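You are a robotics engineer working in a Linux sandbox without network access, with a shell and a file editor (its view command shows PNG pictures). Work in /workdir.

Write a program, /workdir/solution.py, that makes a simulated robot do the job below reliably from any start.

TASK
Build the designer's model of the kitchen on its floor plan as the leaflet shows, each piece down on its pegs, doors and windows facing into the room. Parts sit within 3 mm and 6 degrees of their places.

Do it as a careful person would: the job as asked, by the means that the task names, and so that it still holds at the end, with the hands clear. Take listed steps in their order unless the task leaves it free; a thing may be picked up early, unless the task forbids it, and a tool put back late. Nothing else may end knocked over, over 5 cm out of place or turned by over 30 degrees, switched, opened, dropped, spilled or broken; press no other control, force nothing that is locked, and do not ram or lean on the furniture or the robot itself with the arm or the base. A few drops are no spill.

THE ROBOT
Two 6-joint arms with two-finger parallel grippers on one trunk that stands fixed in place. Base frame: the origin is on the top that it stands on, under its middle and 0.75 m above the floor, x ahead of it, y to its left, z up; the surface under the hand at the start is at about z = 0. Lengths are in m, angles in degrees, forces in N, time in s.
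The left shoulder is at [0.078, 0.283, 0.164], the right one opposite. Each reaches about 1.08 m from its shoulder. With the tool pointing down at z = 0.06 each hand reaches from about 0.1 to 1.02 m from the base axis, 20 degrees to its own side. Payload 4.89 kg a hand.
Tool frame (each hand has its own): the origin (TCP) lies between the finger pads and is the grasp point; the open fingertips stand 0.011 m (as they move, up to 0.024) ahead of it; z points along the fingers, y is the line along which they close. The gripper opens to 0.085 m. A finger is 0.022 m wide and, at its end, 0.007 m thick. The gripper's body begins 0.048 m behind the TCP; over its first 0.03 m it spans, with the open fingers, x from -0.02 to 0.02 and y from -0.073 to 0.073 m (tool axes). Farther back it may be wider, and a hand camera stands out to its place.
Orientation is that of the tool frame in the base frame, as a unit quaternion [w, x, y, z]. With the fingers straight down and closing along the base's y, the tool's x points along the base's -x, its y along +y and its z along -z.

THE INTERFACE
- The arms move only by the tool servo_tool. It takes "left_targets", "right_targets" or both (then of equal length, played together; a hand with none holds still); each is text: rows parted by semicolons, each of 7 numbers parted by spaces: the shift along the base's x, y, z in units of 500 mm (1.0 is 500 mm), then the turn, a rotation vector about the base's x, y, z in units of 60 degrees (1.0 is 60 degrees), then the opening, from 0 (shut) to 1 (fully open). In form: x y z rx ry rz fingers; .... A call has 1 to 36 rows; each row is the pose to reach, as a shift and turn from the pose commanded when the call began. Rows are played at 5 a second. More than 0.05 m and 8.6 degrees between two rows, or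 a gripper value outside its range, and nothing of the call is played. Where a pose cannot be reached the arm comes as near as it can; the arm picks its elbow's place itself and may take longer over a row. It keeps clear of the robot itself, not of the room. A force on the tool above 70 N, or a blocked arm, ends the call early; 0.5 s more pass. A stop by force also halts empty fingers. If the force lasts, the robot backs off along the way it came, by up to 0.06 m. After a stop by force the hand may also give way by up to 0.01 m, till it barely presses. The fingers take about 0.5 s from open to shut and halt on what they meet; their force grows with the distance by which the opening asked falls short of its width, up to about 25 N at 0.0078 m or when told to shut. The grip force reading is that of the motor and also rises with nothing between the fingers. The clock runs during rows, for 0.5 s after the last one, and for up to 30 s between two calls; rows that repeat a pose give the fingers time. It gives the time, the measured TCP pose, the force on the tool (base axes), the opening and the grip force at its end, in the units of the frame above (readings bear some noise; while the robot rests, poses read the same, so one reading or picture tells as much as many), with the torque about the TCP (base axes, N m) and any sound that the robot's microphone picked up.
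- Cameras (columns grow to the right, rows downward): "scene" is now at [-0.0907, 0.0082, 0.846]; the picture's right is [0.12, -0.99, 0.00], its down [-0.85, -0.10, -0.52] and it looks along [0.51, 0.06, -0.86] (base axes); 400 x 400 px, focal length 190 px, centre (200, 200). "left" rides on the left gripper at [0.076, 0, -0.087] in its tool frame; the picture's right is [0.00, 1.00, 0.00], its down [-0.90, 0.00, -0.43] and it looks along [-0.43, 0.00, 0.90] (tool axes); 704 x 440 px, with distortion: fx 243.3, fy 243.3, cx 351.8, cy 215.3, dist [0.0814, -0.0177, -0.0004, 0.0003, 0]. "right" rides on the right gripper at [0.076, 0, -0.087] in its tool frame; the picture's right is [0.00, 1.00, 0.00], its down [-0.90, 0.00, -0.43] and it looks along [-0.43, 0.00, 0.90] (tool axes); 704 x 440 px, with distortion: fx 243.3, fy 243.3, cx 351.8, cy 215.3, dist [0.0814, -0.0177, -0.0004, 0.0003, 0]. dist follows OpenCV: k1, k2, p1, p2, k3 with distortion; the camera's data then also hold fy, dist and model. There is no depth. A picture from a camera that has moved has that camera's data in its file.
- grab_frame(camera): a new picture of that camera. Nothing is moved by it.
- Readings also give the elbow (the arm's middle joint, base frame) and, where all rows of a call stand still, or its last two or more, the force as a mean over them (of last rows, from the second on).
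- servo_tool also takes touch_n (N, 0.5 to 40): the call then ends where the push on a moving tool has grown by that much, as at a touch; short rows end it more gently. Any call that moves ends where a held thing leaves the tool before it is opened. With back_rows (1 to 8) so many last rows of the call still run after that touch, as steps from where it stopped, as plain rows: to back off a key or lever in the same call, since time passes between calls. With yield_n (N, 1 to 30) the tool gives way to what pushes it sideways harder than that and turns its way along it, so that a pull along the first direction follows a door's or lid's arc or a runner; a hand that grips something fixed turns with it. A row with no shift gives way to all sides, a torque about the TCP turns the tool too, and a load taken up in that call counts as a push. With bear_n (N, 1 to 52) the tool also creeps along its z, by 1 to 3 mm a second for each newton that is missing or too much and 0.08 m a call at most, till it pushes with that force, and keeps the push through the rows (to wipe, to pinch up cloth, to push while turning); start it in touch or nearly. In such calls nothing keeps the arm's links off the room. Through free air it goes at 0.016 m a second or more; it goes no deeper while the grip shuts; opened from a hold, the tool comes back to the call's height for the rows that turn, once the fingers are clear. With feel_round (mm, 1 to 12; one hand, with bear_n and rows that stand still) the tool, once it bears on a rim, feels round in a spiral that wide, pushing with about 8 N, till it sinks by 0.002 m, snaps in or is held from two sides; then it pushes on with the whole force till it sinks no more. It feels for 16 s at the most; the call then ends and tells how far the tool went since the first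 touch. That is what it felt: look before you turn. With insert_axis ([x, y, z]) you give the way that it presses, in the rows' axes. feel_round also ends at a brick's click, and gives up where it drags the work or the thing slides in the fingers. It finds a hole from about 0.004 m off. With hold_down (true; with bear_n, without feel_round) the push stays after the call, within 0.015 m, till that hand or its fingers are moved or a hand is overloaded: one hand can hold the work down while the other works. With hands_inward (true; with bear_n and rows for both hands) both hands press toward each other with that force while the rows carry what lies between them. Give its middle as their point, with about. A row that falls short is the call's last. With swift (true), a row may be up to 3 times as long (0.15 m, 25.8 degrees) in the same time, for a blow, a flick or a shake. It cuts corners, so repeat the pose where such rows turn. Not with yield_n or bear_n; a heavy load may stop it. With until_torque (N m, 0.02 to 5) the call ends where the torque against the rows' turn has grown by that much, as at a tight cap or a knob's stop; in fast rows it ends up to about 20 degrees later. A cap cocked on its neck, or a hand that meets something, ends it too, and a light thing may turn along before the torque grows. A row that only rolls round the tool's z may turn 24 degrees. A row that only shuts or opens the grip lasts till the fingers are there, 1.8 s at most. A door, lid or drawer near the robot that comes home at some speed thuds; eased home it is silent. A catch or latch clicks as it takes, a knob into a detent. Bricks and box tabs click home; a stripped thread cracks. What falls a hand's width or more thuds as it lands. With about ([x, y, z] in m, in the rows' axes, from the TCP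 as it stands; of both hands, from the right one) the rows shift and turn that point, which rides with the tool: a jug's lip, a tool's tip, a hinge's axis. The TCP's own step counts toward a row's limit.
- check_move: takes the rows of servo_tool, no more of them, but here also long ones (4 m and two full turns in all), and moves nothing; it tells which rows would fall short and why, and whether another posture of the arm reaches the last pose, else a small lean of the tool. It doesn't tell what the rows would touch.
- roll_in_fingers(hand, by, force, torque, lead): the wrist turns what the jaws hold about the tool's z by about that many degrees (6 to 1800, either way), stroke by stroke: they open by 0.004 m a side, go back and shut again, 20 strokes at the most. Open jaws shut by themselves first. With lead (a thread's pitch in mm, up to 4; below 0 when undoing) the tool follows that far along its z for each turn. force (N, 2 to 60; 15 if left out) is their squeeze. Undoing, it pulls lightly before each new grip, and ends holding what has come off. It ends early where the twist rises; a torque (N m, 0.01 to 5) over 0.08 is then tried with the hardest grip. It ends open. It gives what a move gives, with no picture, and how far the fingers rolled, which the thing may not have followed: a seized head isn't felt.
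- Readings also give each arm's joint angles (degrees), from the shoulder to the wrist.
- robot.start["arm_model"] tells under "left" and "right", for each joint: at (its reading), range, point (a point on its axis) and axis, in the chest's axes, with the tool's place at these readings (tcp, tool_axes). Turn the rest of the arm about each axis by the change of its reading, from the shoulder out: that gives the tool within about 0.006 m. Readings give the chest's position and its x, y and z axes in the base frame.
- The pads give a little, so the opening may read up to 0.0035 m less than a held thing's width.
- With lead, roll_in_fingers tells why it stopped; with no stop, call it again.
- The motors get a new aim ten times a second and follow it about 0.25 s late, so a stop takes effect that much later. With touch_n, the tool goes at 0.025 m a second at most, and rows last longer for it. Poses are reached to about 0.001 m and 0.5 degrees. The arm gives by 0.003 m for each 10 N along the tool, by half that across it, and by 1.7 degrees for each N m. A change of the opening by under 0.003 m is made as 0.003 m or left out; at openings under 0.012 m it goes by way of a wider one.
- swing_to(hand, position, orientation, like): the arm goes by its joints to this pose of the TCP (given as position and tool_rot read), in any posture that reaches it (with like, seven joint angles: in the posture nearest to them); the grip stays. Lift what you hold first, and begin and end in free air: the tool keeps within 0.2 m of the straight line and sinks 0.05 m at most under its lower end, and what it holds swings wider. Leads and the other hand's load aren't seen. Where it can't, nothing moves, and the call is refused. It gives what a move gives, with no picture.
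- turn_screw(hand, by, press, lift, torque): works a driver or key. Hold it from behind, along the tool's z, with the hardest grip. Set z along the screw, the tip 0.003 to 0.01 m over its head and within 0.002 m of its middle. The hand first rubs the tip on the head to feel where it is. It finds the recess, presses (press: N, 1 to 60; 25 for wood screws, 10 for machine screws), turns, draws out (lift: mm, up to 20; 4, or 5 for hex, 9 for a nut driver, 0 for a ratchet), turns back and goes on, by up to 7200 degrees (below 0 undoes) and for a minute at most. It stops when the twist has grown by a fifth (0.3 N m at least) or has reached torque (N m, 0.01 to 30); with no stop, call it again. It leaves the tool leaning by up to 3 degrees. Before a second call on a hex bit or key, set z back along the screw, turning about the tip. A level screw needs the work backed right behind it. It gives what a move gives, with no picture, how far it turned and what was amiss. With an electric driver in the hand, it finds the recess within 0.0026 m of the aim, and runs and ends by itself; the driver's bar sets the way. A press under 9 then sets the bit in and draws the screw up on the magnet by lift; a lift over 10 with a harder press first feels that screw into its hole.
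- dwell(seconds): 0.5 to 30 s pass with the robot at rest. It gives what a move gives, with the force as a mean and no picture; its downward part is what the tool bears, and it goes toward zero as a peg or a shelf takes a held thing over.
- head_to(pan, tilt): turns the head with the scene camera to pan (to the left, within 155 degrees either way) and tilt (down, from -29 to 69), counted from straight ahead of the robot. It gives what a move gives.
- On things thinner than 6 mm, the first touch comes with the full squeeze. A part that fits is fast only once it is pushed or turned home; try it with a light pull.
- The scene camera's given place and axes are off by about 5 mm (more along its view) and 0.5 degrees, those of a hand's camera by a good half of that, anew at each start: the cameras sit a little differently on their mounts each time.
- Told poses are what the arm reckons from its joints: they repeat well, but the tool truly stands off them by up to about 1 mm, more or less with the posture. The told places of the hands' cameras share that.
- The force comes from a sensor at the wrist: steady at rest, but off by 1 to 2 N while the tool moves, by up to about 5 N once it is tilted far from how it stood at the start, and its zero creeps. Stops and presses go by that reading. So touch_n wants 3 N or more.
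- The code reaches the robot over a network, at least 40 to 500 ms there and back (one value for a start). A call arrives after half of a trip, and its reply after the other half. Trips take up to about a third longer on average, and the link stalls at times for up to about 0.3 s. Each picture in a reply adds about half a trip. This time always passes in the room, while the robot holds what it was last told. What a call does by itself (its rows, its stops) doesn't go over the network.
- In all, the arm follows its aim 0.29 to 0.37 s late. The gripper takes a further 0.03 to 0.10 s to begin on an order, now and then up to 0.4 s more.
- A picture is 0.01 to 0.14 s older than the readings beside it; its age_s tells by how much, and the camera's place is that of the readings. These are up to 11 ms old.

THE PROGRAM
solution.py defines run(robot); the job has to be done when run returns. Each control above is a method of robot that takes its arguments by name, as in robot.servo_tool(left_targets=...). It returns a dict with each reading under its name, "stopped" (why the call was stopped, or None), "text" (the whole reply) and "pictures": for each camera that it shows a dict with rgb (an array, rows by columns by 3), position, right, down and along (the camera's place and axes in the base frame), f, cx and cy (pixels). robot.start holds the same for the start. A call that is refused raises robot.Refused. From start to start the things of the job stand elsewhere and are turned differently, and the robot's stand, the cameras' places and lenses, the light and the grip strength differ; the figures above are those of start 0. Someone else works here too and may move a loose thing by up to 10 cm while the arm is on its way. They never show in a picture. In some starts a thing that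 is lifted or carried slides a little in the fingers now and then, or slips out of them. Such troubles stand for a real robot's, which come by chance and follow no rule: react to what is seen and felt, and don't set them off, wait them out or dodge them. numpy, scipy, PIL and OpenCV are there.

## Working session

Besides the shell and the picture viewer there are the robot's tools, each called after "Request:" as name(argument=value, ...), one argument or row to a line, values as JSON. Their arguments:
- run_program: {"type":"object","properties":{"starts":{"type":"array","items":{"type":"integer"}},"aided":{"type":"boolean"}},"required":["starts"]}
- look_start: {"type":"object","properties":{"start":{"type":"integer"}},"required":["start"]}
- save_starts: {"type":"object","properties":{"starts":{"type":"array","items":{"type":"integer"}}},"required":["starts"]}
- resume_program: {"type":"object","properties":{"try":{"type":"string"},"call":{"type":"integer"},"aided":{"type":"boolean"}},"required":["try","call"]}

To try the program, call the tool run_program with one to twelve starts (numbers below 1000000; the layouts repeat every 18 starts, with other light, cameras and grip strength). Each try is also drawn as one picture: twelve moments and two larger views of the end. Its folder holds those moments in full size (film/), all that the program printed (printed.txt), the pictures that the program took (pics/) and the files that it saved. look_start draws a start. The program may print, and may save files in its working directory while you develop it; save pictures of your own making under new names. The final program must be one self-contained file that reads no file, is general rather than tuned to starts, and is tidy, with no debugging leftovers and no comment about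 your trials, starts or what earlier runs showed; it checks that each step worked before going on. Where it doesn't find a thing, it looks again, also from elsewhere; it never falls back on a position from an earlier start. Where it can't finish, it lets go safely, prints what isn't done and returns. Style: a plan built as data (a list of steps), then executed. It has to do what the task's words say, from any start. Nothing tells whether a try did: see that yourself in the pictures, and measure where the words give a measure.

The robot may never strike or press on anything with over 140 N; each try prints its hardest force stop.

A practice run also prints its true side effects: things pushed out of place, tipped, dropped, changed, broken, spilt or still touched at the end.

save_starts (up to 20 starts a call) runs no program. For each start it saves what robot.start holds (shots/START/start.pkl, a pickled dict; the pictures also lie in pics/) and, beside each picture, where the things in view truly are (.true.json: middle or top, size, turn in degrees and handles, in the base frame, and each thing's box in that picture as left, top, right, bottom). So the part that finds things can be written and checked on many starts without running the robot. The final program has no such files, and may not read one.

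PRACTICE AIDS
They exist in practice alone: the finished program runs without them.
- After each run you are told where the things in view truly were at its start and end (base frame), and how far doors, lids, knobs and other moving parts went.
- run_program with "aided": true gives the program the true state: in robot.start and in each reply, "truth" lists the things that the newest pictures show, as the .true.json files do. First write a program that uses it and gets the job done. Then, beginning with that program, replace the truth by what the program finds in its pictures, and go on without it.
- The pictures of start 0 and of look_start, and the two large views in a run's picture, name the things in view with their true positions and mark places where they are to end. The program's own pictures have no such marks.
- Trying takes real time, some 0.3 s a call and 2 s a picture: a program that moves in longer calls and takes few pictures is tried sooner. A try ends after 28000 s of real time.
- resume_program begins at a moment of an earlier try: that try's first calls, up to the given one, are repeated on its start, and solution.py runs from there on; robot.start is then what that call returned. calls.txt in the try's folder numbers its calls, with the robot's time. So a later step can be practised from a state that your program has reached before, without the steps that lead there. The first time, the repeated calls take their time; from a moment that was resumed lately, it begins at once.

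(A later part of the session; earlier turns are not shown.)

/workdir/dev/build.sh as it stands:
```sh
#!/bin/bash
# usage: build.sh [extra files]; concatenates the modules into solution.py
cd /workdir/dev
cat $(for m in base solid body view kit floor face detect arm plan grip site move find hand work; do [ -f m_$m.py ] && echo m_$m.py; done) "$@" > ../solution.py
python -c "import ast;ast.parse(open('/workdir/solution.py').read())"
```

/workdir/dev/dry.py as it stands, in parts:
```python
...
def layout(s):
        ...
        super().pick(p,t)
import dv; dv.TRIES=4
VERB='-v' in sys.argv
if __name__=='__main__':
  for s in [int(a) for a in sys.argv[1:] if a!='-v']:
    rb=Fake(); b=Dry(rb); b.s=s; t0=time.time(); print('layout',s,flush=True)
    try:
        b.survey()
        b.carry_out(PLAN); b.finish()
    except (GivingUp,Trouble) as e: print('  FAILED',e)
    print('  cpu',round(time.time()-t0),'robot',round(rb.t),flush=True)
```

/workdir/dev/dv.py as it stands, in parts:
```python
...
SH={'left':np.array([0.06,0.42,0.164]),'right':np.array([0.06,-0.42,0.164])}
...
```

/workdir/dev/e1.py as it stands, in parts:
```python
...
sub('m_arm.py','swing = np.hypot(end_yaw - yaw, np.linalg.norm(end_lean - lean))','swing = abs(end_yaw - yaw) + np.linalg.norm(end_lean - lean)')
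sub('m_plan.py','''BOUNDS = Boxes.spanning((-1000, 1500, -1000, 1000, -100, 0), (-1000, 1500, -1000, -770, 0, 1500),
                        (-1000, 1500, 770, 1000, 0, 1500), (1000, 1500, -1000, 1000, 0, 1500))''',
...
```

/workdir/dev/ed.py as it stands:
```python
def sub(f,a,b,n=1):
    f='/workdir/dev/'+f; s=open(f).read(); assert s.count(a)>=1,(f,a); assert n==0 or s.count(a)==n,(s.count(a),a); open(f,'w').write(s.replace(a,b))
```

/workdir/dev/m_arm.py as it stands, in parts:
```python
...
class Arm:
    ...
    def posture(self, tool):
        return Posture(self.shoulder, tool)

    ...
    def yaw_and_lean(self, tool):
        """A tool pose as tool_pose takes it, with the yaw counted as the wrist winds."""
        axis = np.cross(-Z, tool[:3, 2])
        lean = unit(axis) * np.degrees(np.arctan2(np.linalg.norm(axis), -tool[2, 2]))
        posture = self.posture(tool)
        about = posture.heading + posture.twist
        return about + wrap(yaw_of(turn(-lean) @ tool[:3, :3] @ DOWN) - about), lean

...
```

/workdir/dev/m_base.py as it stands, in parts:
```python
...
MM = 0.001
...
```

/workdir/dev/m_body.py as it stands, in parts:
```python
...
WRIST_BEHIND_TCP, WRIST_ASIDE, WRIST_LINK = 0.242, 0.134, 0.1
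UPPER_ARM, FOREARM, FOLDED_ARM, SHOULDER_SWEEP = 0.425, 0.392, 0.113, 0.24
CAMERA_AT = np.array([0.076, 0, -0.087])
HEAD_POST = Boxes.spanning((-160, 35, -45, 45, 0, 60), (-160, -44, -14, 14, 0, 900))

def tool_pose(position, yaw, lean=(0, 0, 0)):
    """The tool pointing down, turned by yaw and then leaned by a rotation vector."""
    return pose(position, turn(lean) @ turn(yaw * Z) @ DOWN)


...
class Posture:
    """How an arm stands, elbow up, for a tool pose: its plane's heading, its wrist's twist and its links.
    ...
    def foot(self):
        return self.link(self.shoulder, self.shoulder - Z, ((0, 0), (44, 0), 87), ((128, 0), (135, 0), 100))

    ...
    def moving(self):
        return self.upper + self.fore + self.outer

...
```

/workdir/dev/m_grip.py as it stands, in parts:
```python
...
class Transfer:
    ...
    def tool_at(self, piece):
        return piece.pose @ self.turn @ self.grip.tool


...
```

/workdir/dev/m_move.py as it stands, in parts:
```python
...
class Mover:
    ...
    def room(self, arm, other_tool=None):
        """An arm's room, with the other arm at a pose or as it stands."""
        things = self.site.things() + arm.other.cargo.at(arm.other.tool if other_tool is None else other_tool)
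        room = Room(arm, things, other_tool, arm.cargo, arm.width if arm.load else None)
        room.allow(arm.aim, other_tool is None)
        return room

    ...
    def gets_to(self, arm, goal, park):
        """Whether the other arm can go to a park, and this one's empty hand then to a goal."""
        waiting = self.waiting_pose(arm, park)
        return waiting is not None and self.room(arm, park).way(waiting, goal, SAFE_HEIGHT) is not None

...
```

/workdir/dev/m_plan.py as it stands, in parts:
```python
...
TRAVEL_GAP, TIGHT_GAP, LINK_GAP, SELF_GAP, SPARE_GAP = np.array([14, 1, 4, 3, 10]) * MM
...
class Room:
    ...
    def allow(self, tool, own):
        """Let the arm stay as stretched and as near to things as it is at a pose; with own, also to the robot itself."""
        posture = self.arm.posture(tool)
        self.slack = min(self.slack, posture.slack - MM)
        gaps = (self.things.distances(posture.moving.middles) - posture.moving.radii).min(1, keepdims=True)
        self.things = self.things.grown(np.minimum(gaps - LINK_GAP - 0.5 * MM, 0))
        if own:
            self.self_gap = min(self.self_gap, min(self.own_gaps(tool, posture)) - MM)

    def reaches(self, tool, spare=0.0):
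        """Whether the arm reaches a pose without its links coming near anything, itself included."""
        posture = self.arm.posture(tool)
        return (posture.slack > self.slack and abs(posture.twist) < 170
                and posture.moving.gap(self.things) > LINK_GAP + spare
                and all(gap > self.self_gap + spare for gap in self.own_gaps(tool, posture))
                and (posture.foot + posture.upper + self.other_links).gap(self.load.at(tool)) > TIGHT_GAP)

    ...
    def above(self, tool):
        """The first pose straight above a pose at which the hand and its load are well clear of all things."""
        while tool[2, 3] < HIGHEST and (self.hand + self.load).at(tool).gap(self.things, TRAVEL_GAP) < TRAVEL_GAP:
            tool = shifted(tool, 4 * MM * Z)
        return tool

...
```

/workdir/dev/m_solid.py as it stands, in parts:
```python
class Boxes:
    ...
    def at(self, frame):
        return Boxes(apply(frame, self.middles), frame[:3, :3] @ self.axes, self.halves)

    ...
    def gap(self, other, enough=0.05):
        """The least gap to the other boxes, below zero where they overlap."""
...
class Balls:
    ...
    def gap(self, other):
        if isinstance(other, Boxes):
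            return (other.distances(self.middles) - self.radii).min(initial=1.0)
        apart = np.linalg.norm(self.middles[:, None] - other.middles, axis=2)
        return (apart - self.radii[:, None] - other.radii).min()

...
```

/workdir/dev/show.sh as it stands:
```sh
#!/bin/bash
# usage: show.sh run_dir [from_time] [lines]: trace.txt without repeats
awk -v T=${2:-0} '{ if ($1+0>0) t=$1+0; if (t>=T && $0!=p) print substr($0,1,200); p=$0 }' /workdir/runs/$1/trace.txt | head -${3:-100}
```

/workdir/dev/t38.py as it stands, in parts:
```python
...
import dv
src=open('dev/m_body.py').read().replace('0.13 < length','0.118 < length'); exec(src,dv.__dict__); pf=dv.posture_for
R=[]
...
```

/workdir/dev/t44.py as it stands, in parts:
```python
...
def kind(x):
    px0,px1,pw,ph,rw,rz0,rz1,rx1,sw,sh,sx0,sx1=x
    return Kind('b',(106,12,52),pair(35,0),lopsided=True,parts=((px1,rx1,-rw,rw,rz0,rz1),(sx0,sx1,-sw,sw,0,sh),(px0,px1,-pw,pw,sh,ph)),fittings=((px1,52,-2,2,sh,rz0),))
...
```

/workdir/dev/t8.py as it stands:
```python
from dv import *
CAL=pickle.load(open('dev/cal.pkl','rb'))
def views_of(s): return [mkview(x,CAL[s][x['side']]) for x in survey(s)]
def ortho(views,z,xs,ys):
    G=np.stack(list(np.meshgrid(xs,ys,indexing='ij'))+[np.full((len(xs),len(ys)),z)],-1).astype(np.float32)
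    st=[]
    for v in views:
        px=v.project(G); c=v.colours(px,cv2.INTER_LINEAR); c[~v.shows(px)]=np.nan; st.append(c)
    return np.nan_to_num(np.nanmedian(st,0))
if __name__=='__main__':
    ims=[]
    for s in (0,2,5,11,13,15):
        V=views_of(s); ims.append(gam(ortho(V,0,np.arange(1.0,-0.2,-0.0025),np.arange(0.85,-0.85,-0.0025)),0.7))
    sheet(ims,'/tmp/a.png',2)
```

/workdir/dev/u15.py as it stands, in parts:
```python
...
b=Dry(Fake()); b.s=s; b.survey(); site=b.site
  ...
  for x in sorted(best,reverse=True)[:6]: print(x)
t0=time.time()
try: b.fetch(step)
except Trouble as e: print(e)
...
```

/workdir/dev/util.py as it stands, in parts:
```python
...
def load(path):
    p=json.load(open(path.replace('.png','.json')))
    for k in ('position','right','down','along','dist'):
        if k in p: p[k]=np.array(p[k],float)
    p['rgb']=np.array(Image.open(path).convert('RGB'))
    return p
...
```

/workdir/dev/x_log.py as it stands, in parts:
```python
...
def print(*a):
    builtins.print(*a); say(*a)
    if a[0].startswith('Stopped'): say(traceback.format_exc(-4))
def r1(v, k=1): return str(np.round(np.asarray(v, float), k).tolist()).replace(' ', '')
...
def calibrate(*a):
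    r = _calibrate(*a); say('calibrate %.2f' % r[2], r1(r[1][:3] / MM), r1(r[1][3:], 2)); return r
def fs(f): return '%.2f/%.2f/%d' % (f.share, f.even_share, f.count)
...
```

```bash
cd /workdir && export OMP_NUM_THREADS=1 OPENBLAS_NUM_THREADS=1; python - <<'E'
s=open('dev/u15.py').read()
s=s.replace("t0=time.time()\n","""import dv
_t=dv.transfers
def tr(*a):
    for t in _t(*a):
        T=t.tool_at(p); print('cand',t.arm.side,T[:3,3].round(3),'yaw,lean',np.round(np.r_[t.arm.yaw_and_lean(T)][:3]),'head',round(t.arm.posture(T).heading),'park',[k for k,q in enumerate(t.arm.other.parks) if q is t.park],'hover',b.room(t.arm).above(T)[2,3].round(3),'reach',b.room(t.arm,t.park).reaches(b.room(t.arm).above(T)),'gets',b.gets_to(t.arm,b.room(t.arm).above(T),t.park),flush=True); yield t
    print('end')
dv.transfers=tr
t0=time.time()
""")
open('dev/u15.py','w').write(s)
E
timeout 300 python dev/u15.py 0 "island top" 3 > /tmp/a & timeout 300 python dev/u15.py 11 "crown molding" 0 | grep -v float64 | head -20; wait; cat /tmp/a
```

```text
[-0.04  -0.299  0.006] -22.0
right Counter({'slack': 1112, 'fit': 181}) 405
left Counter({'fit': 206}) 1492
end
end
end
the crown molding can't be taken
172.21352672576904
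[0.19320841 0.33791183 0.005     ] 14.473678020609675
right Counter({'slack': 72, 'fit': 47}) 729
(26, np.float64(-0.7), 62, [99.0, 99.0, 45.0, 84.0, 99.0, 50.0, 54.0, 99.0], [99.0, 99.0, 32.0, 91.0, 99.0, 50.0])
(26, np.float64(-0.7), 62, [99.0, 99.0, 45.0, 84.0, 99.0, 50.0, 54.0, 99.0], [99.0, 99.0, 32.0, 91.0, 99.0, 50.0])
(24, np.float64(-0.43), 64, [99.0, 99.0, 38.0, 72.0, 99.0, 50.0, 51.0, 99.0], [99.0, 99.0, 30.0, 80.0, 99.0, 50.0])
(24, np.float64(-0.43), 64, [99.0, 99.0, 38.0, 72.0, 99.0, 50.0, 51.0, 99.0], [99.0, 99.0, 30.0, 80.0, 99.0, 50.0])
(24, np.float64(-0.65), 62, [99.0, 99.0, 43.0, 81.0, 99.0, 50.0, 56.0, 99.0], [99.0, 99.0, 30.0, 89.0, 99.0, 50.0])
(24, np.float64(-0.65), 62, [99.0, 99.0, 43.0, 81.0, 99.0, 50.0, 56.0, 99.0], [99.0, 99.0, 30.0, 89.0, 99.0, 50.0])
left Counter({'slack': 646, 'fit': 47}) 155
(44, np.float64(-1.26), -29, [57.0, 63.0, 53.0, 99.0, 99.0, 50.0, 59.0, 98.0], [92.0, 93.0, 53.0, 99.0, 99.0, 50.0])
(44, np.float64(-1.29), -29, [61.0, 68.0, 57.0, 99.0, 99.0, 50.0, 57.0, 99.0], [96.0, 97.0, 57.0, 99.0, 99.0, 50.0])
(43, np.float64(-1.23), -28, [52.0, 59.0, 48.0, 99.0, 99.0, 50.0, 61.0, 93.0], [88.0, 89.0, 49.0, 99.0, 99.0, 50.0])
(38, np.float64(-1.12), -27, [47.0, 54.0, 44.0, 99.0, 99.0, 50.0, 62.0, 88.0], [84.0, 85.0, 44.0, 99.0, 99.0, 50.0])
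(37, np.float64(-0.7), -26, [37.0, 45.0, 73.0, 99.0, 99.0, 50.0, 63.0, 79.0], [76.0, 79.0, 59.0, 99.0, 99.0, 50.0])
(37, np.float64(-0.7), -26, [37.0, 45.0, 64.0, 99.0, 99.0, 50.0, 63.0, 79.0], [76.0, 79.0, 59.0, 99.0, 99.0, 50.0])
end
end
end
the island top can't be taken
96.45199489593506
```

```bash
cd /workdir && dev/show.sh 027_start22 1186 22 | cut -c1-170; cat > dev/u16.py <<'E'
from dry import *
for s in range(18):
    for p in layout(s):
        for k in SH:
            g=Posture(SH[k],tool_pose((0.4,0,0.2),0)).foot.gap(p.solid)
            if g<0.008: print(s,p.kind.name,round(g*1000))
E
python dev/u16.py
```

```text
 1186   stands balustrade True 0.78/0.75/95 [-0.0,-0.0,-1.1][-0.1,0.4,-0.1] looks 0 true None
 1186 PICK island top right [0.19,0.36,0.0] w55 o71 contact [0.0,-57.0,8.0] lean 12 merit -0.43
 1238   over 0.70 true-est [0.1,0.3,0.0] 180
 1244   set down [0.28,0.35,0.0]
 1250 STOPPED stopped in row 16 (right hand): the held thing left the tool; the commanded pose is now the measured one
 1250 Trouble: the island top has left the fingers.
 1269 detect [-0.03,0.41,0.14,0.58] missing [] [('sink ', 82, '[0.403,0.365,0.005]', '[0.0,0.0,1.0]'), ('islan', 82, '[0.177,0.334,0.005]', '[0.0,0.0,1.0]'), ('islan', 82
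 1269 PICK island top left [0.18,0.33,0.0] w55 o65 contact [0.0,53.0,7.0] lean 45 merit -1.93
 1310   over 0.88 true-est [-0.4,-0.2,0.0] -180
 1316   set down [0.28,0.35,0.0]
 1336 STOPPED stopped in row 14 (left hand): the force on the tool changed by as much as was asked; the commanded pose now lies on the
 1360 examine island top True 0.88 -> 0.91 [0.28,0.35,0.0] true-est [-0.3,-0.6,0.0] 180
 1360 PICK island top right [0.28,0.35,0.0] w55 o71 contact [0.0,0.0,6.0] lean 0 merit 0.96
 1380   over 0.88 true-est [-0.3,-0.5,0.0] 180
 1399   sight* 0.85 0.94 0.95/0.95/214 at [0.6,-0.4,19.2][-0.1,0.1,-0.5] slid [0.1,-0.8,-1.1][0.0,0.1,-0.1] sd0.2 true [-1.1,-0.3,-0.6] -180
 1403   sight* 0.86 0.93 0.90/0.82/216 at [-0.5,0.4,7.9][-0.1,0.1,0.0] slid [0.4,-0.7,-0.6][0.0,0.2,-0.1] sd0.2 true [-0.8,-0.3,-0.9] 180
 1412   push True [-1.4,-0.7,2.1] 0.3 [0.0,0.1,0.0] 0.1 [0.2,-0.7,0.4] 0.1 [-0.5,-0.3,2.7] 1.1
 1412   sight* 0.89 0.91 0.80/0.72/221 at [-0.2,0.3,0.2][-0.2,0.1,0.0] slid [0.3,-0.8,-0.5][-0.1,0.1,-0.1] sd0.2 true [-0.5,0.1,-0.9] 180
 1416   stands island top True 0.93/0.94/122 [0.0,-1.0,-0.5][0.4,0.1,0.1] looks 0 true [0.1,0.4,0.0] 180
 1434 face sink counter True looks 1
 1434 PICK sink counter left [0.4,0.37,0.0] w34 o50 contact [0.0,0.0,6.0] lean 0 merit 0.96
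 1447   over 0.92 true-est [0.5,-0.1,0.0] 0
0 island top -3
1 crown molding -18
5 crown molding 7
11 island top -2
11 crown molding -7
15 crown molding -4
16 island top 3
17 island top -8
17 crown molding -12
```

```bash
cd /workdir && (cd dev; python - <<'E'
from ed import sub
sub('m_plan.py','''        posture = self.arm.posture(tool)
        return (posture.slack''','''        posture = self.arm.posture(tool)
        links = (posture.foot + posture.upper + self.other_links).no_thicker_than(BASE_RADIUS)
        return (posture.slack''')
sub('m_plan.py','and (posture.foot + posture.upper + self.other_links).gap(self.load.at(tool)) > TIGHT_GAP)','and links.gap(self.load.at(tool)) > TIGHT_GAP)')
sub('m_plan.py','''        links = (posture.foot + posture.upper + self.other_links).no_thicker_than(BASE_RADIUS)
        return (posture.slack > self.slack and abs(posture.twist) < 170
                and posture.moving.gap(self.things) > LINK_GAP + spare
''','''        if posture.slack <= self.slack or abs(posture.twist) >= 170:
            return False
        links = posture.foot + posture.upper + self.other_links
        links.radii = np.minimum(links.radii, BASE_RADIUS)
        return (posture.moving.gap(self.things) > LINK_GAP + spare
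''')
sub('m_body.py','FOLDED_ARM, SHOULDER_SWEEP = 0.425, 0.392, 0.113, 0.24','FOLDED_ARM, SHOULDER_SWEEP, BASE_RADIUS = 0.425, 0.392, 0.113, 0.24, 0.079')
E
); export OMP_NUM_THREADS=1 OPENBLAS_NUM_THREADS=1; python dev/dry.py 4 0 6 8 12 15 > /tmp/a 2>&1 & python dev/dry.py 11 16 1 3 7 9 17 >/tmp/b 2>&1; wait; cat /tmp/a /tmp/b
```

```text
Still running in the background as job /tmp/bash_jobs.1000/1d4c0e8701c0 (pid 4472).
```

```bash
sleep 200; cat /tmp/a /tmp/b
```

```text
layout 4
Trouble: the island top can't be taken.
Trouble: the island top can't be taken.
Trouble: the island top can't be taken.
Trouble: the island top can't be taken.
  FAILED the troubles can't be mended
  cpu 453 robot 671
layout 0
  cpu 99 robot 1194
layout 6
   crown molding right w33 o49 contact [-62.   0.   8.] sh 0.19 lean 12 12 merit -0.24 park [0] shun 0
   set down crown molding [ 0.28 -0.3   0.  ]
  cpu 113 robot 1178
layout 8
  cpu 74 robot 1184
layout 12
layout 11
   pantry right w27 o43 contact [  0. -11. 106.] sh 0.03 lean 33 33 merit 0.34 park [0] shun 0
   set down pantry [ 0.33 -0.42  0.  ]
   crown molding right w33 o49 contact [-14.   0.   9.] sh 0.48 lean 22 22 merit -0.00 park [0] shun 0
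   set down crown molding [ 0.53 -0.4   0.  ]
   island top left w55 o71 contact [0. 1. 7.] sh 0.54 lean 22 22 merit 0.31 park [0] shun 0
   set down island top [0.55 0.28 0.  ]
   pedal bin right w16 o26 contact [ 0. -1. 15.] sh 0.14 lean 33 33 merit 0.52 park [0] shun 0
   set down pedal bin [ 0.28 -0.32  0.  ]
  cpu 251 robot 1348
layout 16
   island top left w55 o71 contact [  0. -57.   8.] sh 0.54 lean 22 22 merit -0.70 park [0] shun 0
   set down island top [0.28 0.33 0.  ]
  cpu 164 robot 1232
layout 1
   crown molding right w33 o49 contact [-62.   0.  10.] sh 0.68 lean 22 22 merit -0.81 park [0] shun 0
   set down crown molding [ 0.28 -0.27  0.  ]
  cpu 183 robot 1237
layout 3
   beadboard niche right w18 o28 contact [-20.   0.  16.] sh 0.05 lean 22 22 merit 0.29 park [0] shun 0
   set down beadboard niche [ 0.33 -0.22  0.  ]
   crown molding left w33 o49 contact [52.  0.  8.] sh 0.19 lean 12 12 merit -0.12 park [3] shun 0
```

```bash
cd /workdir; export OMP_NUM_THREADS=1 OPENBLAS_NUM_THREADS=1; timeout 500 python dev/u15.py 4 "island top" 3; tail -n +14 /tmp/a; tail -n +24 /tmp/b
```

```text
[0.19434032 0.3571077  0.005     ] -33.76425003521926
right Counter({'slack': 102}) 746
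(3, np.float64(-0.43), 69, [99.0, 99.0, 17.0, 63.0, 83.0, 50.0, 3.0, 16.0], [99.0, 99.0, 21.0, 76.0, 70.0, 50.0])
(3, np.float64(-0.43), 69, [99.0, 99.0, 17.0, 63.0, 83.0, 50.0, 3.0, 16.0], [99.0, 99.0, 21.0, 76.0, 70.0, 50.0])
(2, np.float64(-0.36), 69, [99.0, 99.0, 13.0, 60.0, 83.0, 50.0, 2.0, 21.0], [99.0, 99.0, 17.0, 73.0, 70.0, 50.0])
(2, np.float64(-0.36), 69, [99.0, 99.0, 13.0, 60.0, 83.0, 50.0, 2.0, 21.0], [99.0, 99.0, 17.0, 73.0, 70.0, 50.0])
(1, np.float64(-0.58), 69, [99.0, 99.0, 14.0, 60.0, 82.0, 50.0, 1.0, 20.0], [99.0, 99.0, 17.0, 73.0, 70.0, 50.0])
(1, np.float64(-0.58), 69, [99.0, 99.0, 14.0, 60.0, 82.0, 50.0, 1.0, 20.0], [99.0, 99.0, 17.0, 73.0, 70.0, 50.0])
left Counter({'slack': 632, 'twist': 98}) 118
(-9, np.float64(-1.89), 53, [64.0, 63.0, -9.0, 99.0, 99.0, 50.0, -6.0, 97.0], [78.0, 91.0, 1.0, 99.0, 99.0, 50.0])
(-9, np.float64(-1.93), 53, [67.0, 66.0, -4.0, 99.0, 99.0, 50.0, -9.0, 99.0], [83.0, 95.0, 5.0, 99.0, 99.0, 50.0])
(-13, np.float64(-1.93), -57, [-13.0, -6.0, -2.0, 99.0, 99.0, 50.0, 12.0, 28.0], [25.0, 27.0, 2.0, 99.0, 99.0, 50.0])
(-13, np.float64(-1.93), -57, [-13.0, -6.0, -2.0, 99.0, 99.0, 50.0, 12.0, 28.0], [25.0, 27.0, 2.0, 99.0, 99.0, 50.0])
(-14, np.float64(-1.86), 53, [60.0, 58.0, -14.0, 99.0, 99.0, 50.0, -3.0, 93.0], [73.0, 88.0, -4.0, 99.0, 99.0, 50.0])
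(-19, np.float64(-1.83), 53, [56.0, 54.0, -19.0, 99.0, 99.0, 50.0, 0.0, 89.0], [69.0, 85.0, -8.0, 99.0, 99.0, 50.0])
end
end
end
the island top can't be taken
119.86485505104065
layout 8
  cpu 74 robot 1184
layout 12
   island top right w55 o61 contact [  0. -40.   6.] sh 0.04 lean 0 0 merit 0.07 park [3] shun 0
   set down island top [0.3  0.35 0.  ]
  cpu 258 robot 1296
layout 7
```

```bash
cd /workdir; sed -i 's/(-160, -44, -14/(-160, -48, -14/' dev/m_body.py; export OMP_NUM_THREADS=1 OPENBLAS_NUM_THREADS=1; timeout 560 python dev/dry.py 4; tail -n +20 /tmp/a; tail -n +24 /tmp/b
```

```text
layout 4
   island top right w55 o71 contact [ 0. 54.  7.] sh 0.33 lean 12 12 merit -0.36 park [1] shun 0
   set down island top [0.28 0.35 0.  ]
  cpu 224 robot 1218
   island top right w55 o61 contact [  0. -40.   6.] sh 0.04 lean 0 0 merit 0.07 park [3] shun 0
   set down island top [0.3  0.35 0.  ]
  cpu 258 robot 1296
layout 7
   set down pantry [ 0.65 -0.4   0.  ]
  cpu 122 robot 1208
layout 9
   pedal bin right w16 o32 contact [ 0. -1. 15.] sh 0.14 lean 33 33 merit 0.52 park [0] shun 0
   set down pedal bin [ 0.28 -0.32  0.  ]
  cpu 171 robot 1207
layout 17
```

```bash
cd /workdir; sleep 120; tail -n +23 /tmp/a; tail -n +31 /tmp/b; pgrep -af dry.py; dev/build.sh x_log.py
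```

```text
layout 15
   crown molding left w33 o49 contact [4. 0. 9.] sh 0.48 lean 22 22 merit 0.28 park [3] shun 0
   set down crown molding [ 0.35 -0.22  0.  ]
  cpu 103 robot 1242
   pedal bin right w16 o32 contact [ 0. -1. 15.] sh 0.14 lean 33 33 merit 0.52 park [0] shun 0
   set down pedal bin [ 0.28 -0.32  0.  ]
  cpu 171 robot 1207
layout 17
   crown molding right w33 o49 contact [1. 0. 9.] sh 0.48 lean 22 22 merit 0.36 park [0] shun 0
   set down crown molding [ 0.35 -0.22  0.  ]
  cpu 96 robot 1209
```

Request:
run_program(
  starts=[10,24,13,14,15,16],
  aided=true,
)

```text
start 10: the program ran to its end; ended at 29 s after 12 calls; force stops 0; side effects: none; picture: runs/029_start10/film.png
truly, at the start (base frame, m): model floor middle [0.353, -0.059, 0.013], turned -85.0 degrees; model drawer chest middle [0.299, -0.329, 0.028], turned 1.0 degrees; model beadboard niche middle [0.52, -0.499, 0.017], turned -130.0 degrees; model china cupboard middle [0.421, -0.359, 0.024], turned -108.0 degrees; model pantry middle [0.476, -0.391, 0.066], turned 11.0 degrees; model pantry middle [0.178, -0.314, 0.066], turned 2.0 degrees; model crown molding middle [0.225, -0.345, 0.006], turned -91.0 degrees; model fridge middle [0.535, 0.263, 0.052], turned 42.0 degrees; model fridge cupboard middle [0.655, 0.26, 0.016], turned 28.0 degrees; model island base middle [0.334, 0.232, 0.025], turned 180.0 degrees; model island top middle [0.242, 0.239, 0.005], turned -4.0 degrees; model sink unit middle [0.459, 0.226, 0.024], turned 174.0 degrees; model sink counter middle [0.399, 0.243, 0.012], turned 178.0 degrees; model hutch wall middle [0.349, 0.408, 0.078], turned -7.0 degrees; model arch middle [0.343, 0.358, 0.078], turned -7.0 degrees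; model patio door wall middle [0.332, -0.485, 0.071], turned -91.0 degrees
truly, at the end (base frame, m): model floor middle [0.353, -0.059, 0.013], turned -85.0 degrees; model drawer chest middle [0.299, -0.329, 0.028], turned 1.0 degrees; model beadboard niche middle [0.52, -0.499, 0.017], turned -130.0 degrees; model china cupboard middle [0.421, -0.359, 0.024], turned -108.0 degrees; model pantry middle [0.476, -0.391, 0.066], turned 11.0 degrees; model pantry middle [0.178, -0.314, 0.066], turned 2.0 degrees; model crown molding middle [0.225, -0.345, 0.006], turned -91.0 degrees; model fridge middle [0.535, 0.263, 0.052], turned 42.0 degrees; model fridge cupboard middle [0.655, 0.26, 0.016], turned 28.0 degrees; model island base middle [0.334, 0.232, 0.025], turned 180.0 degrees; model island top middle [0.242, 0.239, 0.005], turned -4.0 degrees; model sink unit middle [0.459, 0.226, 0.024], turned 174.0 degrees; model sink counter middle [0.399, 0.243, 0.012], turned 178.0 degrees; model pedal bin middle [0.171, -0.249, 0.012], turned -11.0 degrees; model hutch wall middle [0.349, 0.408, 0.078], turned -7.0 degrees; model arch middle [0.343, 0.358, 0.078], turned -7.0 degrees
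Stopped: only length-1 arrays can be converted to Python scalars.
Not in place: drawer chest, fridge, beadboard niche, fridge cupboard, pantry, china cupboard, pantry, crown molding, knee wall, island base, sink unit, balustrade, island top, sink counter, pedal bin, microwave, hutch wall, arch, patio door wall, window wall.

start 24: the program ran to its end; ended at 23 s after 12 calls; force stops 0; side effects: none; picture: runs/029_start24/film.png
truly, at the start (base frame, m): model floor middle [0.365, 0.004, 0.013], turned -93.0 degrees; model drawer chest middle [0.291, -0.238, 0.028], turned -106.0 degrees; model beadboard niche middle [0.357, -0.264, 0.017], turned -100.0 degrees; model china cupboard middle [0.409, -0.267, 0.024], turned -76.0 degrees; model pantry middle [0.572, -0.27, 0.066], turned 86.0 degrees; model pantry middle [0.583, -0.385, 0.066], turned -154.0 degrees; model crown molding middle [0.11, -0.263, 0.006], turned -154.0 degrees; model fridge middle [0.551, 0.284, 0.052], turned -21.0 degrees; model fridge cupboard middle [0.654, 0.351, 0.016], turned -152.0 degrees; model island base middle [0.334, 0.301, 0.025], turned -176.0 degrees; model island top middle [0.222, 0.318, 0.005], turned 91.0 degrees; model sink unit middle [0.472, 0.279, 0.024], turned 176.0 degrees; model sink counter middle [0.414, 0.312, 0.012], turned 178.0 degrees; model microwave middle [0.425, -0.344, 0.009], turned 178.0 degrees; model pedal bin middle [0.384, -0.341, 0.012], turned -32.0 degrees; model hutch wall middle [0.378, 0.472, 0.078], turned -1.0 degrees
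truly, at the end (base frame, m): model floor middle [0.365, 0.004, 0.013], turned -93.0 degrees; model drawer chest middle [0.291, -0.238, 0.028], turned -106.0 degrees; model beadboard niche middle [0.357, -0.264, 0.017], turned -100.0 degrees; model china cupboard middle [0.409, -0.267, 0.024], turned -76.0 degrees; model pantry middle [0.583, -0.385, 0.066], turned -154.0 degrees; model crown molding middle [0.11, -0.263, 0.006], turned -154.0 degrees; model fridge middle [0.551, 0.284, 0.052], turned -21.0 degrees; model fridge cupboard middle [0.654, 0.351, 0.016], turned -152.0 degrees; model island base middle [0.334, 0.301, 0.025], turned -176.0 degrees; model island top middle [0.222, 0.318, 0.005], turned 91.0 degrees; model sink unit middle [0.472, 0.279, 0.024], turned 176.0 degrees; model sink counter middle [0.414, 0.312, 0.012], turned 178.0 degrees; model microwave middle [0.425, -0.344, 0.009], turned 178.0 degrees; model pedal bin middle [0.384, -0.341, 0.012], turned -32.0 degrees; model hutch wall middle [0.378, 0.472, 0.078], turned -1.0 degrees; model arch middle [0.378, 0.422, 0.078], turned -1.0 degrees
Stopped: only length-1 arrays can be converted to Python scalars.
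Not in place: drawer chest, fridge, beadboard niche, fridge cupboard, pantry, china cupboard, pantry, crown molding, knee wall, island base, sink unit, balustrade, island top, sink counter, pedal bin, microwave, hutch wall, arch, patio door wall, window wall.

start 13: the program ran to its end; ended at 23 s after 12 calls; force stops 0; side effects: none; picture: runs/029_start13/film.png
truly, at the start (base frame, m): model floor middle [0.349, -0.057, 0.013], turned -89.0 degrees; model drawer chest middle [0.29, -0.321, 0.028], turned -103.0 degrees; model beadboard niche middle [0.357, -0.306, 0.017], turned -84.0 degrees; model china cupboard middle [0.445, -0.305, 0.024], turned 164.0 degrees; model pantry middle [0.323, -0.4, 0.066], turned 124.0 degrees; model pantry middle [0.668, -0.367, 0.066], turned 93.0 degrees; model fridge middle [0.573, 0.33, 0.052], turned -55.0 degrees; model fridge cupboard middle [0.558, 0.24, 0.016], turned 118.0 degrees; model island base middle [0.33, 0.244, 0.025], turned 175.0 degrees; model island top middle [0.167, 0.238, 0.005], turned 13.0 degrees; model sink unit middle [0.46, 0.23, 0.024], turned 179.0 degrees; model sink counter middle [0.399, 0.218, 0.012], turned 177.0 degrees; model hutch wall middle [0.373, 0.41, 0.078], turned -11.0 degrees; model arch middle [0.363, 0.361, 0.078], turned -11.0 degrees; model patio door wall middle [0.441, -0.507, 0.071], turned -96.0 degrees; model window wall middle [0.435, -0.556, 0.063], turned -96.0 degrees
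truly, at the end (base frame, m): model floor middle [0.349, -0.057, 0.013], turned -89.0 degrees; model drawer chest middle [0.29, -0.321, 0.028], turned -103.0 degrees; model beadboard niche middle [0.357, -0.306, 0.017], turned -84.0 degrees; model china cupboard middle [0.445, -0.305, 0.024], turned 164.0 degrees; model pantry middle [0.323, -0.4, 0.066], turned 124.0 degrees; model crown molding middle [0.193, -0.435, 0.006], turned 71.0 degrees; model fridge middle [0.573, 0.33, 0.052], turned -55.0 degrees; model fridge cupboard middle [0.558, 0.24, 0.016], turned 118.0 degrees; model island base middle [0.33, 0.244, 0.025], turned 175.0 degrees; model island top middle [0.167, 0.238, 0.005], turned 13.0 degrees; model sink unit middle [0.46, 0.23, 0.024], turned 179.0 degrees; model sink counter middle [0.399, 0.218, 0.012], turned 177.0 degrees; model microwave middle [0.092, -0.277, 0.009], turned 162.0 degrees; model pedal bin middle [0.209, -0.287, 0.012], turned -179.0 degrees; model hutch wall middle [0.373, 0.41, 0.078], turned -11.0 degrees; model arch middle [0.363, 0.361, 0.078], turned -11.0 degrees
Stopped: only length-1 arrays can be converted to Python scalars.
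Not in place: drawer chest, fridge, beadboard niche, fridge cupboard, pantry, china cupboard, pantry, crown molding, knee wall, island base, sink unit, balustrade, island top, sink counter, pedal bin, microwave, hutch wall, arch, patio door wall, window wall.

start 14: the program ran to its end; ended at 23 s after 12 calls; force stops 0; side effects: none; picture: runs/029_start14/film.png
truly, at the start (base frame, m): model floor middle [0.361, 0.057, 0.013], turned -94.0 degrees; model drawer chest middle [0.335, -0.201, 0.028], turned -33.0 degrees; model beadboard niche middle [0.604, -0.3, 0.017], turned -13.0 degrees; model china cupboard middle [0.414, -0.221, 0.024], turned -102.0 degrees; model pantry middle [0.155, -0.311, 0.066], turned 130.0 degrees; model pantry middle [0.619, -0.228, 0.066], turned -97.0 degrees; model crown molding middle [0.223, -0.243, 0.006], turned 103.0 degrees; model fridge middle [0.561, 0.416, 0.052], turned 87.0 degrees; model fridge cupboard middle [0.588, 0.348, 0.016], turned 177.0 degrees; model island base middle [0.32, 0.33, 0.025], turned -178.0 degrees; model sink unit middle [0.467, 0.378, 0.024], turned -173.0 degrees; model sink counter middle [0.388, 0.334, 0.012], turned -175.0 degrees; model microwave middle [0.439, -0.3, 0.009], turned 18.0 degrees; model hutch wall middle [0.261, 0.509, 0.078], turned 10.0 degrees; model patio door wall middle [0.372, -0.393, 0.071], turned -94.0 degrees; model window wall middle [0.369, -0.443, 0.063], turned -94.0 degrees
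truly, at the end (base frame, m): model floor middle [0.361, 0.057, 0.013], turned -94.0 degrees; model drawer chest middle [0.335, -0.201, 0.028], turned -33.0 degrees; model china cupboard middle [0.414, -0.221, 0.024], turned -102.0 degrees; model pantry middle [0.155, -0.311, 0.066], turned 130.0 degrees; model crown molding middle [0.223, -0.243, 0.006], turned 103.0 degrees; model fridge middle [0.561, 0.416, 0.052], turned 87.0 degrees; model fridge cupboard middle [0.588, 0.348, 0.016], turned 177.0 degrees; model island base middle [0.32, 0.33, 0.025], turned -178.0 degrees; model island top middle [0.199, 0.335, 0.005], turned -10.0 degrees; model sink unit middle [0.467, 0.378, 0.024], turned -173.0 degrees; model sink counter middle [0.388, 0.334, 0.012], turned -175.0 degrees; model microwave middle [0.439, -0.3, 0.009], turned 18.0 degrees; model pedal bin middle [0.032, -0.153, 0.012], turned -125.0 degrees; model hutch wall middle [0.261, 0.509, 0.078], turned 10.0 degrees; model arch middle [0.27, 0.459, 0.078], turned 10.0 degrees; model patio door wall middle [0.372, -0.393, 0.071], turned -94.0 degrees
Stopped: only length-1 arrays can be converted to Python scalars.
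Not in place: drawer chest, fridge, beadboard niche, fridge cupboard, pantry, china cupboard, pantry, crown molding, knee wall, island base, sink unit, balustrade, island top, sink counter, pedal bin, microwave, hutch wall, arch, patio door wall, window wall.

start 15: the program ran to its end; ended at 24 s after 12 calls; force stops 0; side effects: none; picture: runs/029_start15/film.png
truly, at the start (base frame, m): model floor middle [0.357, 0.027, 0.013], turned -92.0 degrees; model drawer chest middle [0.39, -0.489, 0.028], turned 173.0 degrees; model beadboard niche middle [0.381, -0.241, 0.017], turned -6.0 degrees; model china cupboard middle [0.303, -0.25, 0.024], turned 104.0 degrees; model pantry middle [0.596, -0.227, 0.066], turned -94.0 degrees; model pantry middle [0.222, -0.209, 0.066], turned 169.0 degrees; model crown molding middle [0.143, -0.3, 0.006], turned 7.0 degrees; model fridge middle [0.557, 0.325, 0.052], turned 130.0 degrees; model fridge cupboard middle [0.484, 0.454, 0.016], turned 87.0 degrees; model island base middle [0.324, 0.299, 0.025], turned -175.0 degrees; model island top middle [0.222, 0.338, 0.005], turned 0.0 degrees; model sink unit middle [0.466, 0.326, 0.024], turned -175.0 degrees; model sink counter middle [0.39, 0.332, 0.012], turned -178.0 degrees; model microwave middle [0.657, -0.375, 0.009], turned -51.0 degrees; model hutch wall middle [0.289, 0.493, 0.078], turned 0.0 degrees; model arch middle [0.289, 0.443, 0.078], turned 0.0 degrees
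truly, at the end (base frame, m): model floor middle [0.357, 0.027, 0.013], turned -92.0 degrees; model drawer chest middle [0.39, -0.489, 0.028], turned 173.0 degrees; model beadboard niche middle [0.381, -0.241, 0.017], turned -6.0 degrees; model china cupboard middle [0.303, -0.25, 0.024], turned 104.0 degrees; model pantry middle [0.222, -0.209, 0.066], turned 169.0 degrees; model crown molding middle [0.143, -0.3, 0.006], turned 7.0 degrees; model fridge middle [0.557, 0.325, 0.052], turned 130.0 degrees; model fridge cupboard middle [0.484, 0.454, 0.016], turned 87.0 degrees; model island base middle [0.324, 0.299, 0.025], turned -175.0 degrees; model island top middle [0.222, 0.338, 0.005], turned 0.0 degrees; model sink unit middle [0.466, 0.326, 0.024], turned -175.0 degrees; model sink counter middle [0.39, 0.332, 0.012], turned -178.0 degrees; model pedal bin middle [0.161, -0.152, 0.012], turned -159.0 degrees; model hutch wall middle [0.289, 0.493, 0.078], turned 0.0 degrees; model arch middle [0.289, 0.443, 0.078], turned 0.0 degrees; model patio door wall middle [0.356, -0.372, 0.071], turned -89.0 degrees
Stopped: only length-1 arrays can be converted to Python scalars.
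Not in place: drawer chest, fridge, beadboard niche, fridge cupboard, pantry, china cupboard, pantry, crown molding, knee wall, island base, sink unit, balustrade, island top, sink counter, pedal bin, microwave, hutch wall, arch, patio door wall, window wall.

start 16: the program ran to its end; ended at 25 s after 12 calls; force stops 0; side effects: none; picture: runs/029_start16/film.png
truly, at the start (base frame, m): model floor middle [0.369, 0.036, 0.013], turned -91.0 degrees; model drawer chest middle [0.026, -0.217, 0.028], turned 140.0 degrees; model beadboard niche middle [0.366, -0.204, 0.017], turned -88.0 degrees; model china cupboard middle [0.405, -0.211, 0.024], turned -93.0 degrees; model pantry middle [0.551, -0.358, 0.066], turned -49.0 degrees; model pantry middle [0.224, -0.256, 0.066], turned -69.0 degrees; model crown molding middle [0.166, -0.199, 0.006], turned 175.0 degrees; model fridge middle [0.556, 0.45, 0.052], turned 107.0 degrees; model fridge cupboard middle [0.641, 0.332, 0.016], turned -98.0 degrees; model island base middle [0.32, 0.303, 0.025], turned -179.0 degrees; model sink unit middle [0.472, 0.303, 0.024], turned -175.0 degrees; model sink counter middle [0.405, 0.338, 0.012], turned -180.0 degrees; model microwave middle [0.466, -0.234, 0.009], turned -20.0 degrees; model hutch wall middle [0.326, 0.507, 0.078], turned -3.0 degrees; model arch middle [0.324, 0.457, 0.078], turned -3.0 degrees; model patio door wall middle [0.341, -0.37, 0.071], turned -70.0 degrees
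truly, at the end (base frame, m): model floor middle [0.369, 0.036, 0.013], turned -91.0 degrees; model drawer chest middle [0.026, -0.217, 0.028], turned 140.0 degrees; model beadboard niche middle [0.366, -0.204, 0.017], turned -88.0 degrees; model china cupboard middle [0.405, -0.211, 0.024], turned -93.0 degrees; model pantry middle [0.551, -0.358, 0.066], turned -49.0 degrees; model pantry middle [0.224, -0.256, 0.066], turned -69.0 degrees; model crown molding middle [0.166, -0.199, 0.006], turned 175.0 degrees; model fridge middle [0.556, 0.45, 0.052], turned 107.0 degrees; model fridge cupboard middle [0.641, 0.332, 0.016], turned -98.0 degrees; model island base middle [0.32, 0.303, 0.025], turned -179.0 degrees; model island top middle [0.181, 0.338, 0.005], turned -5.0 degrees; model sink unit middle [0.472, 0.303, 0.024], turned -175.0 degrees; model sink counter middle [0.405, 0.338, 0.012], turned -180.0 degrees; model pedal bin middle [0.295, -0.269, 0.012], turned 80.0 degrees; model hutch wall middle [0.326, 0.507, 0.078], turned -3.0 degrees; model arch middle [0.324, 0.457, 0.078], turned -3.0 degrees
Stopped: only length-1 arrays can be converted to Python scalars.
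Not in place: drawer chest, fridge, beadboard niche, fridge cupboard, pantry, china cupboard, pantry, crown molding, knee wall, island base, sink unit, balustrade, island top, sink counter, pedal bin, microwave, hutch wall, arch, patio door wall, window wall.
```

```bash
cd /workdir; (cd dev; python - <<'E'
from ed import sub
sub('x_log.py',"% r[2], r1(r[1][:3] / MM), r1(r[1][3:], 2))","% r.share, r1(r.mount[:3] / MM), r1(r.mount[3:], 2))")
E
); tail -12 runs/029_start16/trace.txt | cut -c1-150 | head -9; rm -rf runs/029_*; dev/build.sh x_log.py; df -h /workdir | tail -1
```

```text
  File "solution.py", line 826, in find_plate
    return max((calibrate(views, *start, (10, 8, 5, 3)) for start in starts), key=lambda found: found.share)
  File "solution.py", line 826, in <genexpr>
    return max((calibrate(views, *start, (10, 8, 5, 3)) for start in starts), key=lambda found: found.share)
                ~~~~~~~~~^^^^^^^^^^^^^^^^^^^^^^^^^^^^^^
  File "solution.py", line 2479, in calibrate
    r = _calibrate(*a); say('calibrate %.2f' % r[2], r1(r[1][:3] / MM), r1(r[1][3:], 2)); return r
                            ~~~~~~~~~~~~~~~~~^~~~~~
TypeError: only length-1 arrays can be converted to Python scalars
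/dev/vda        252G  2.7G   79G   4% /
```

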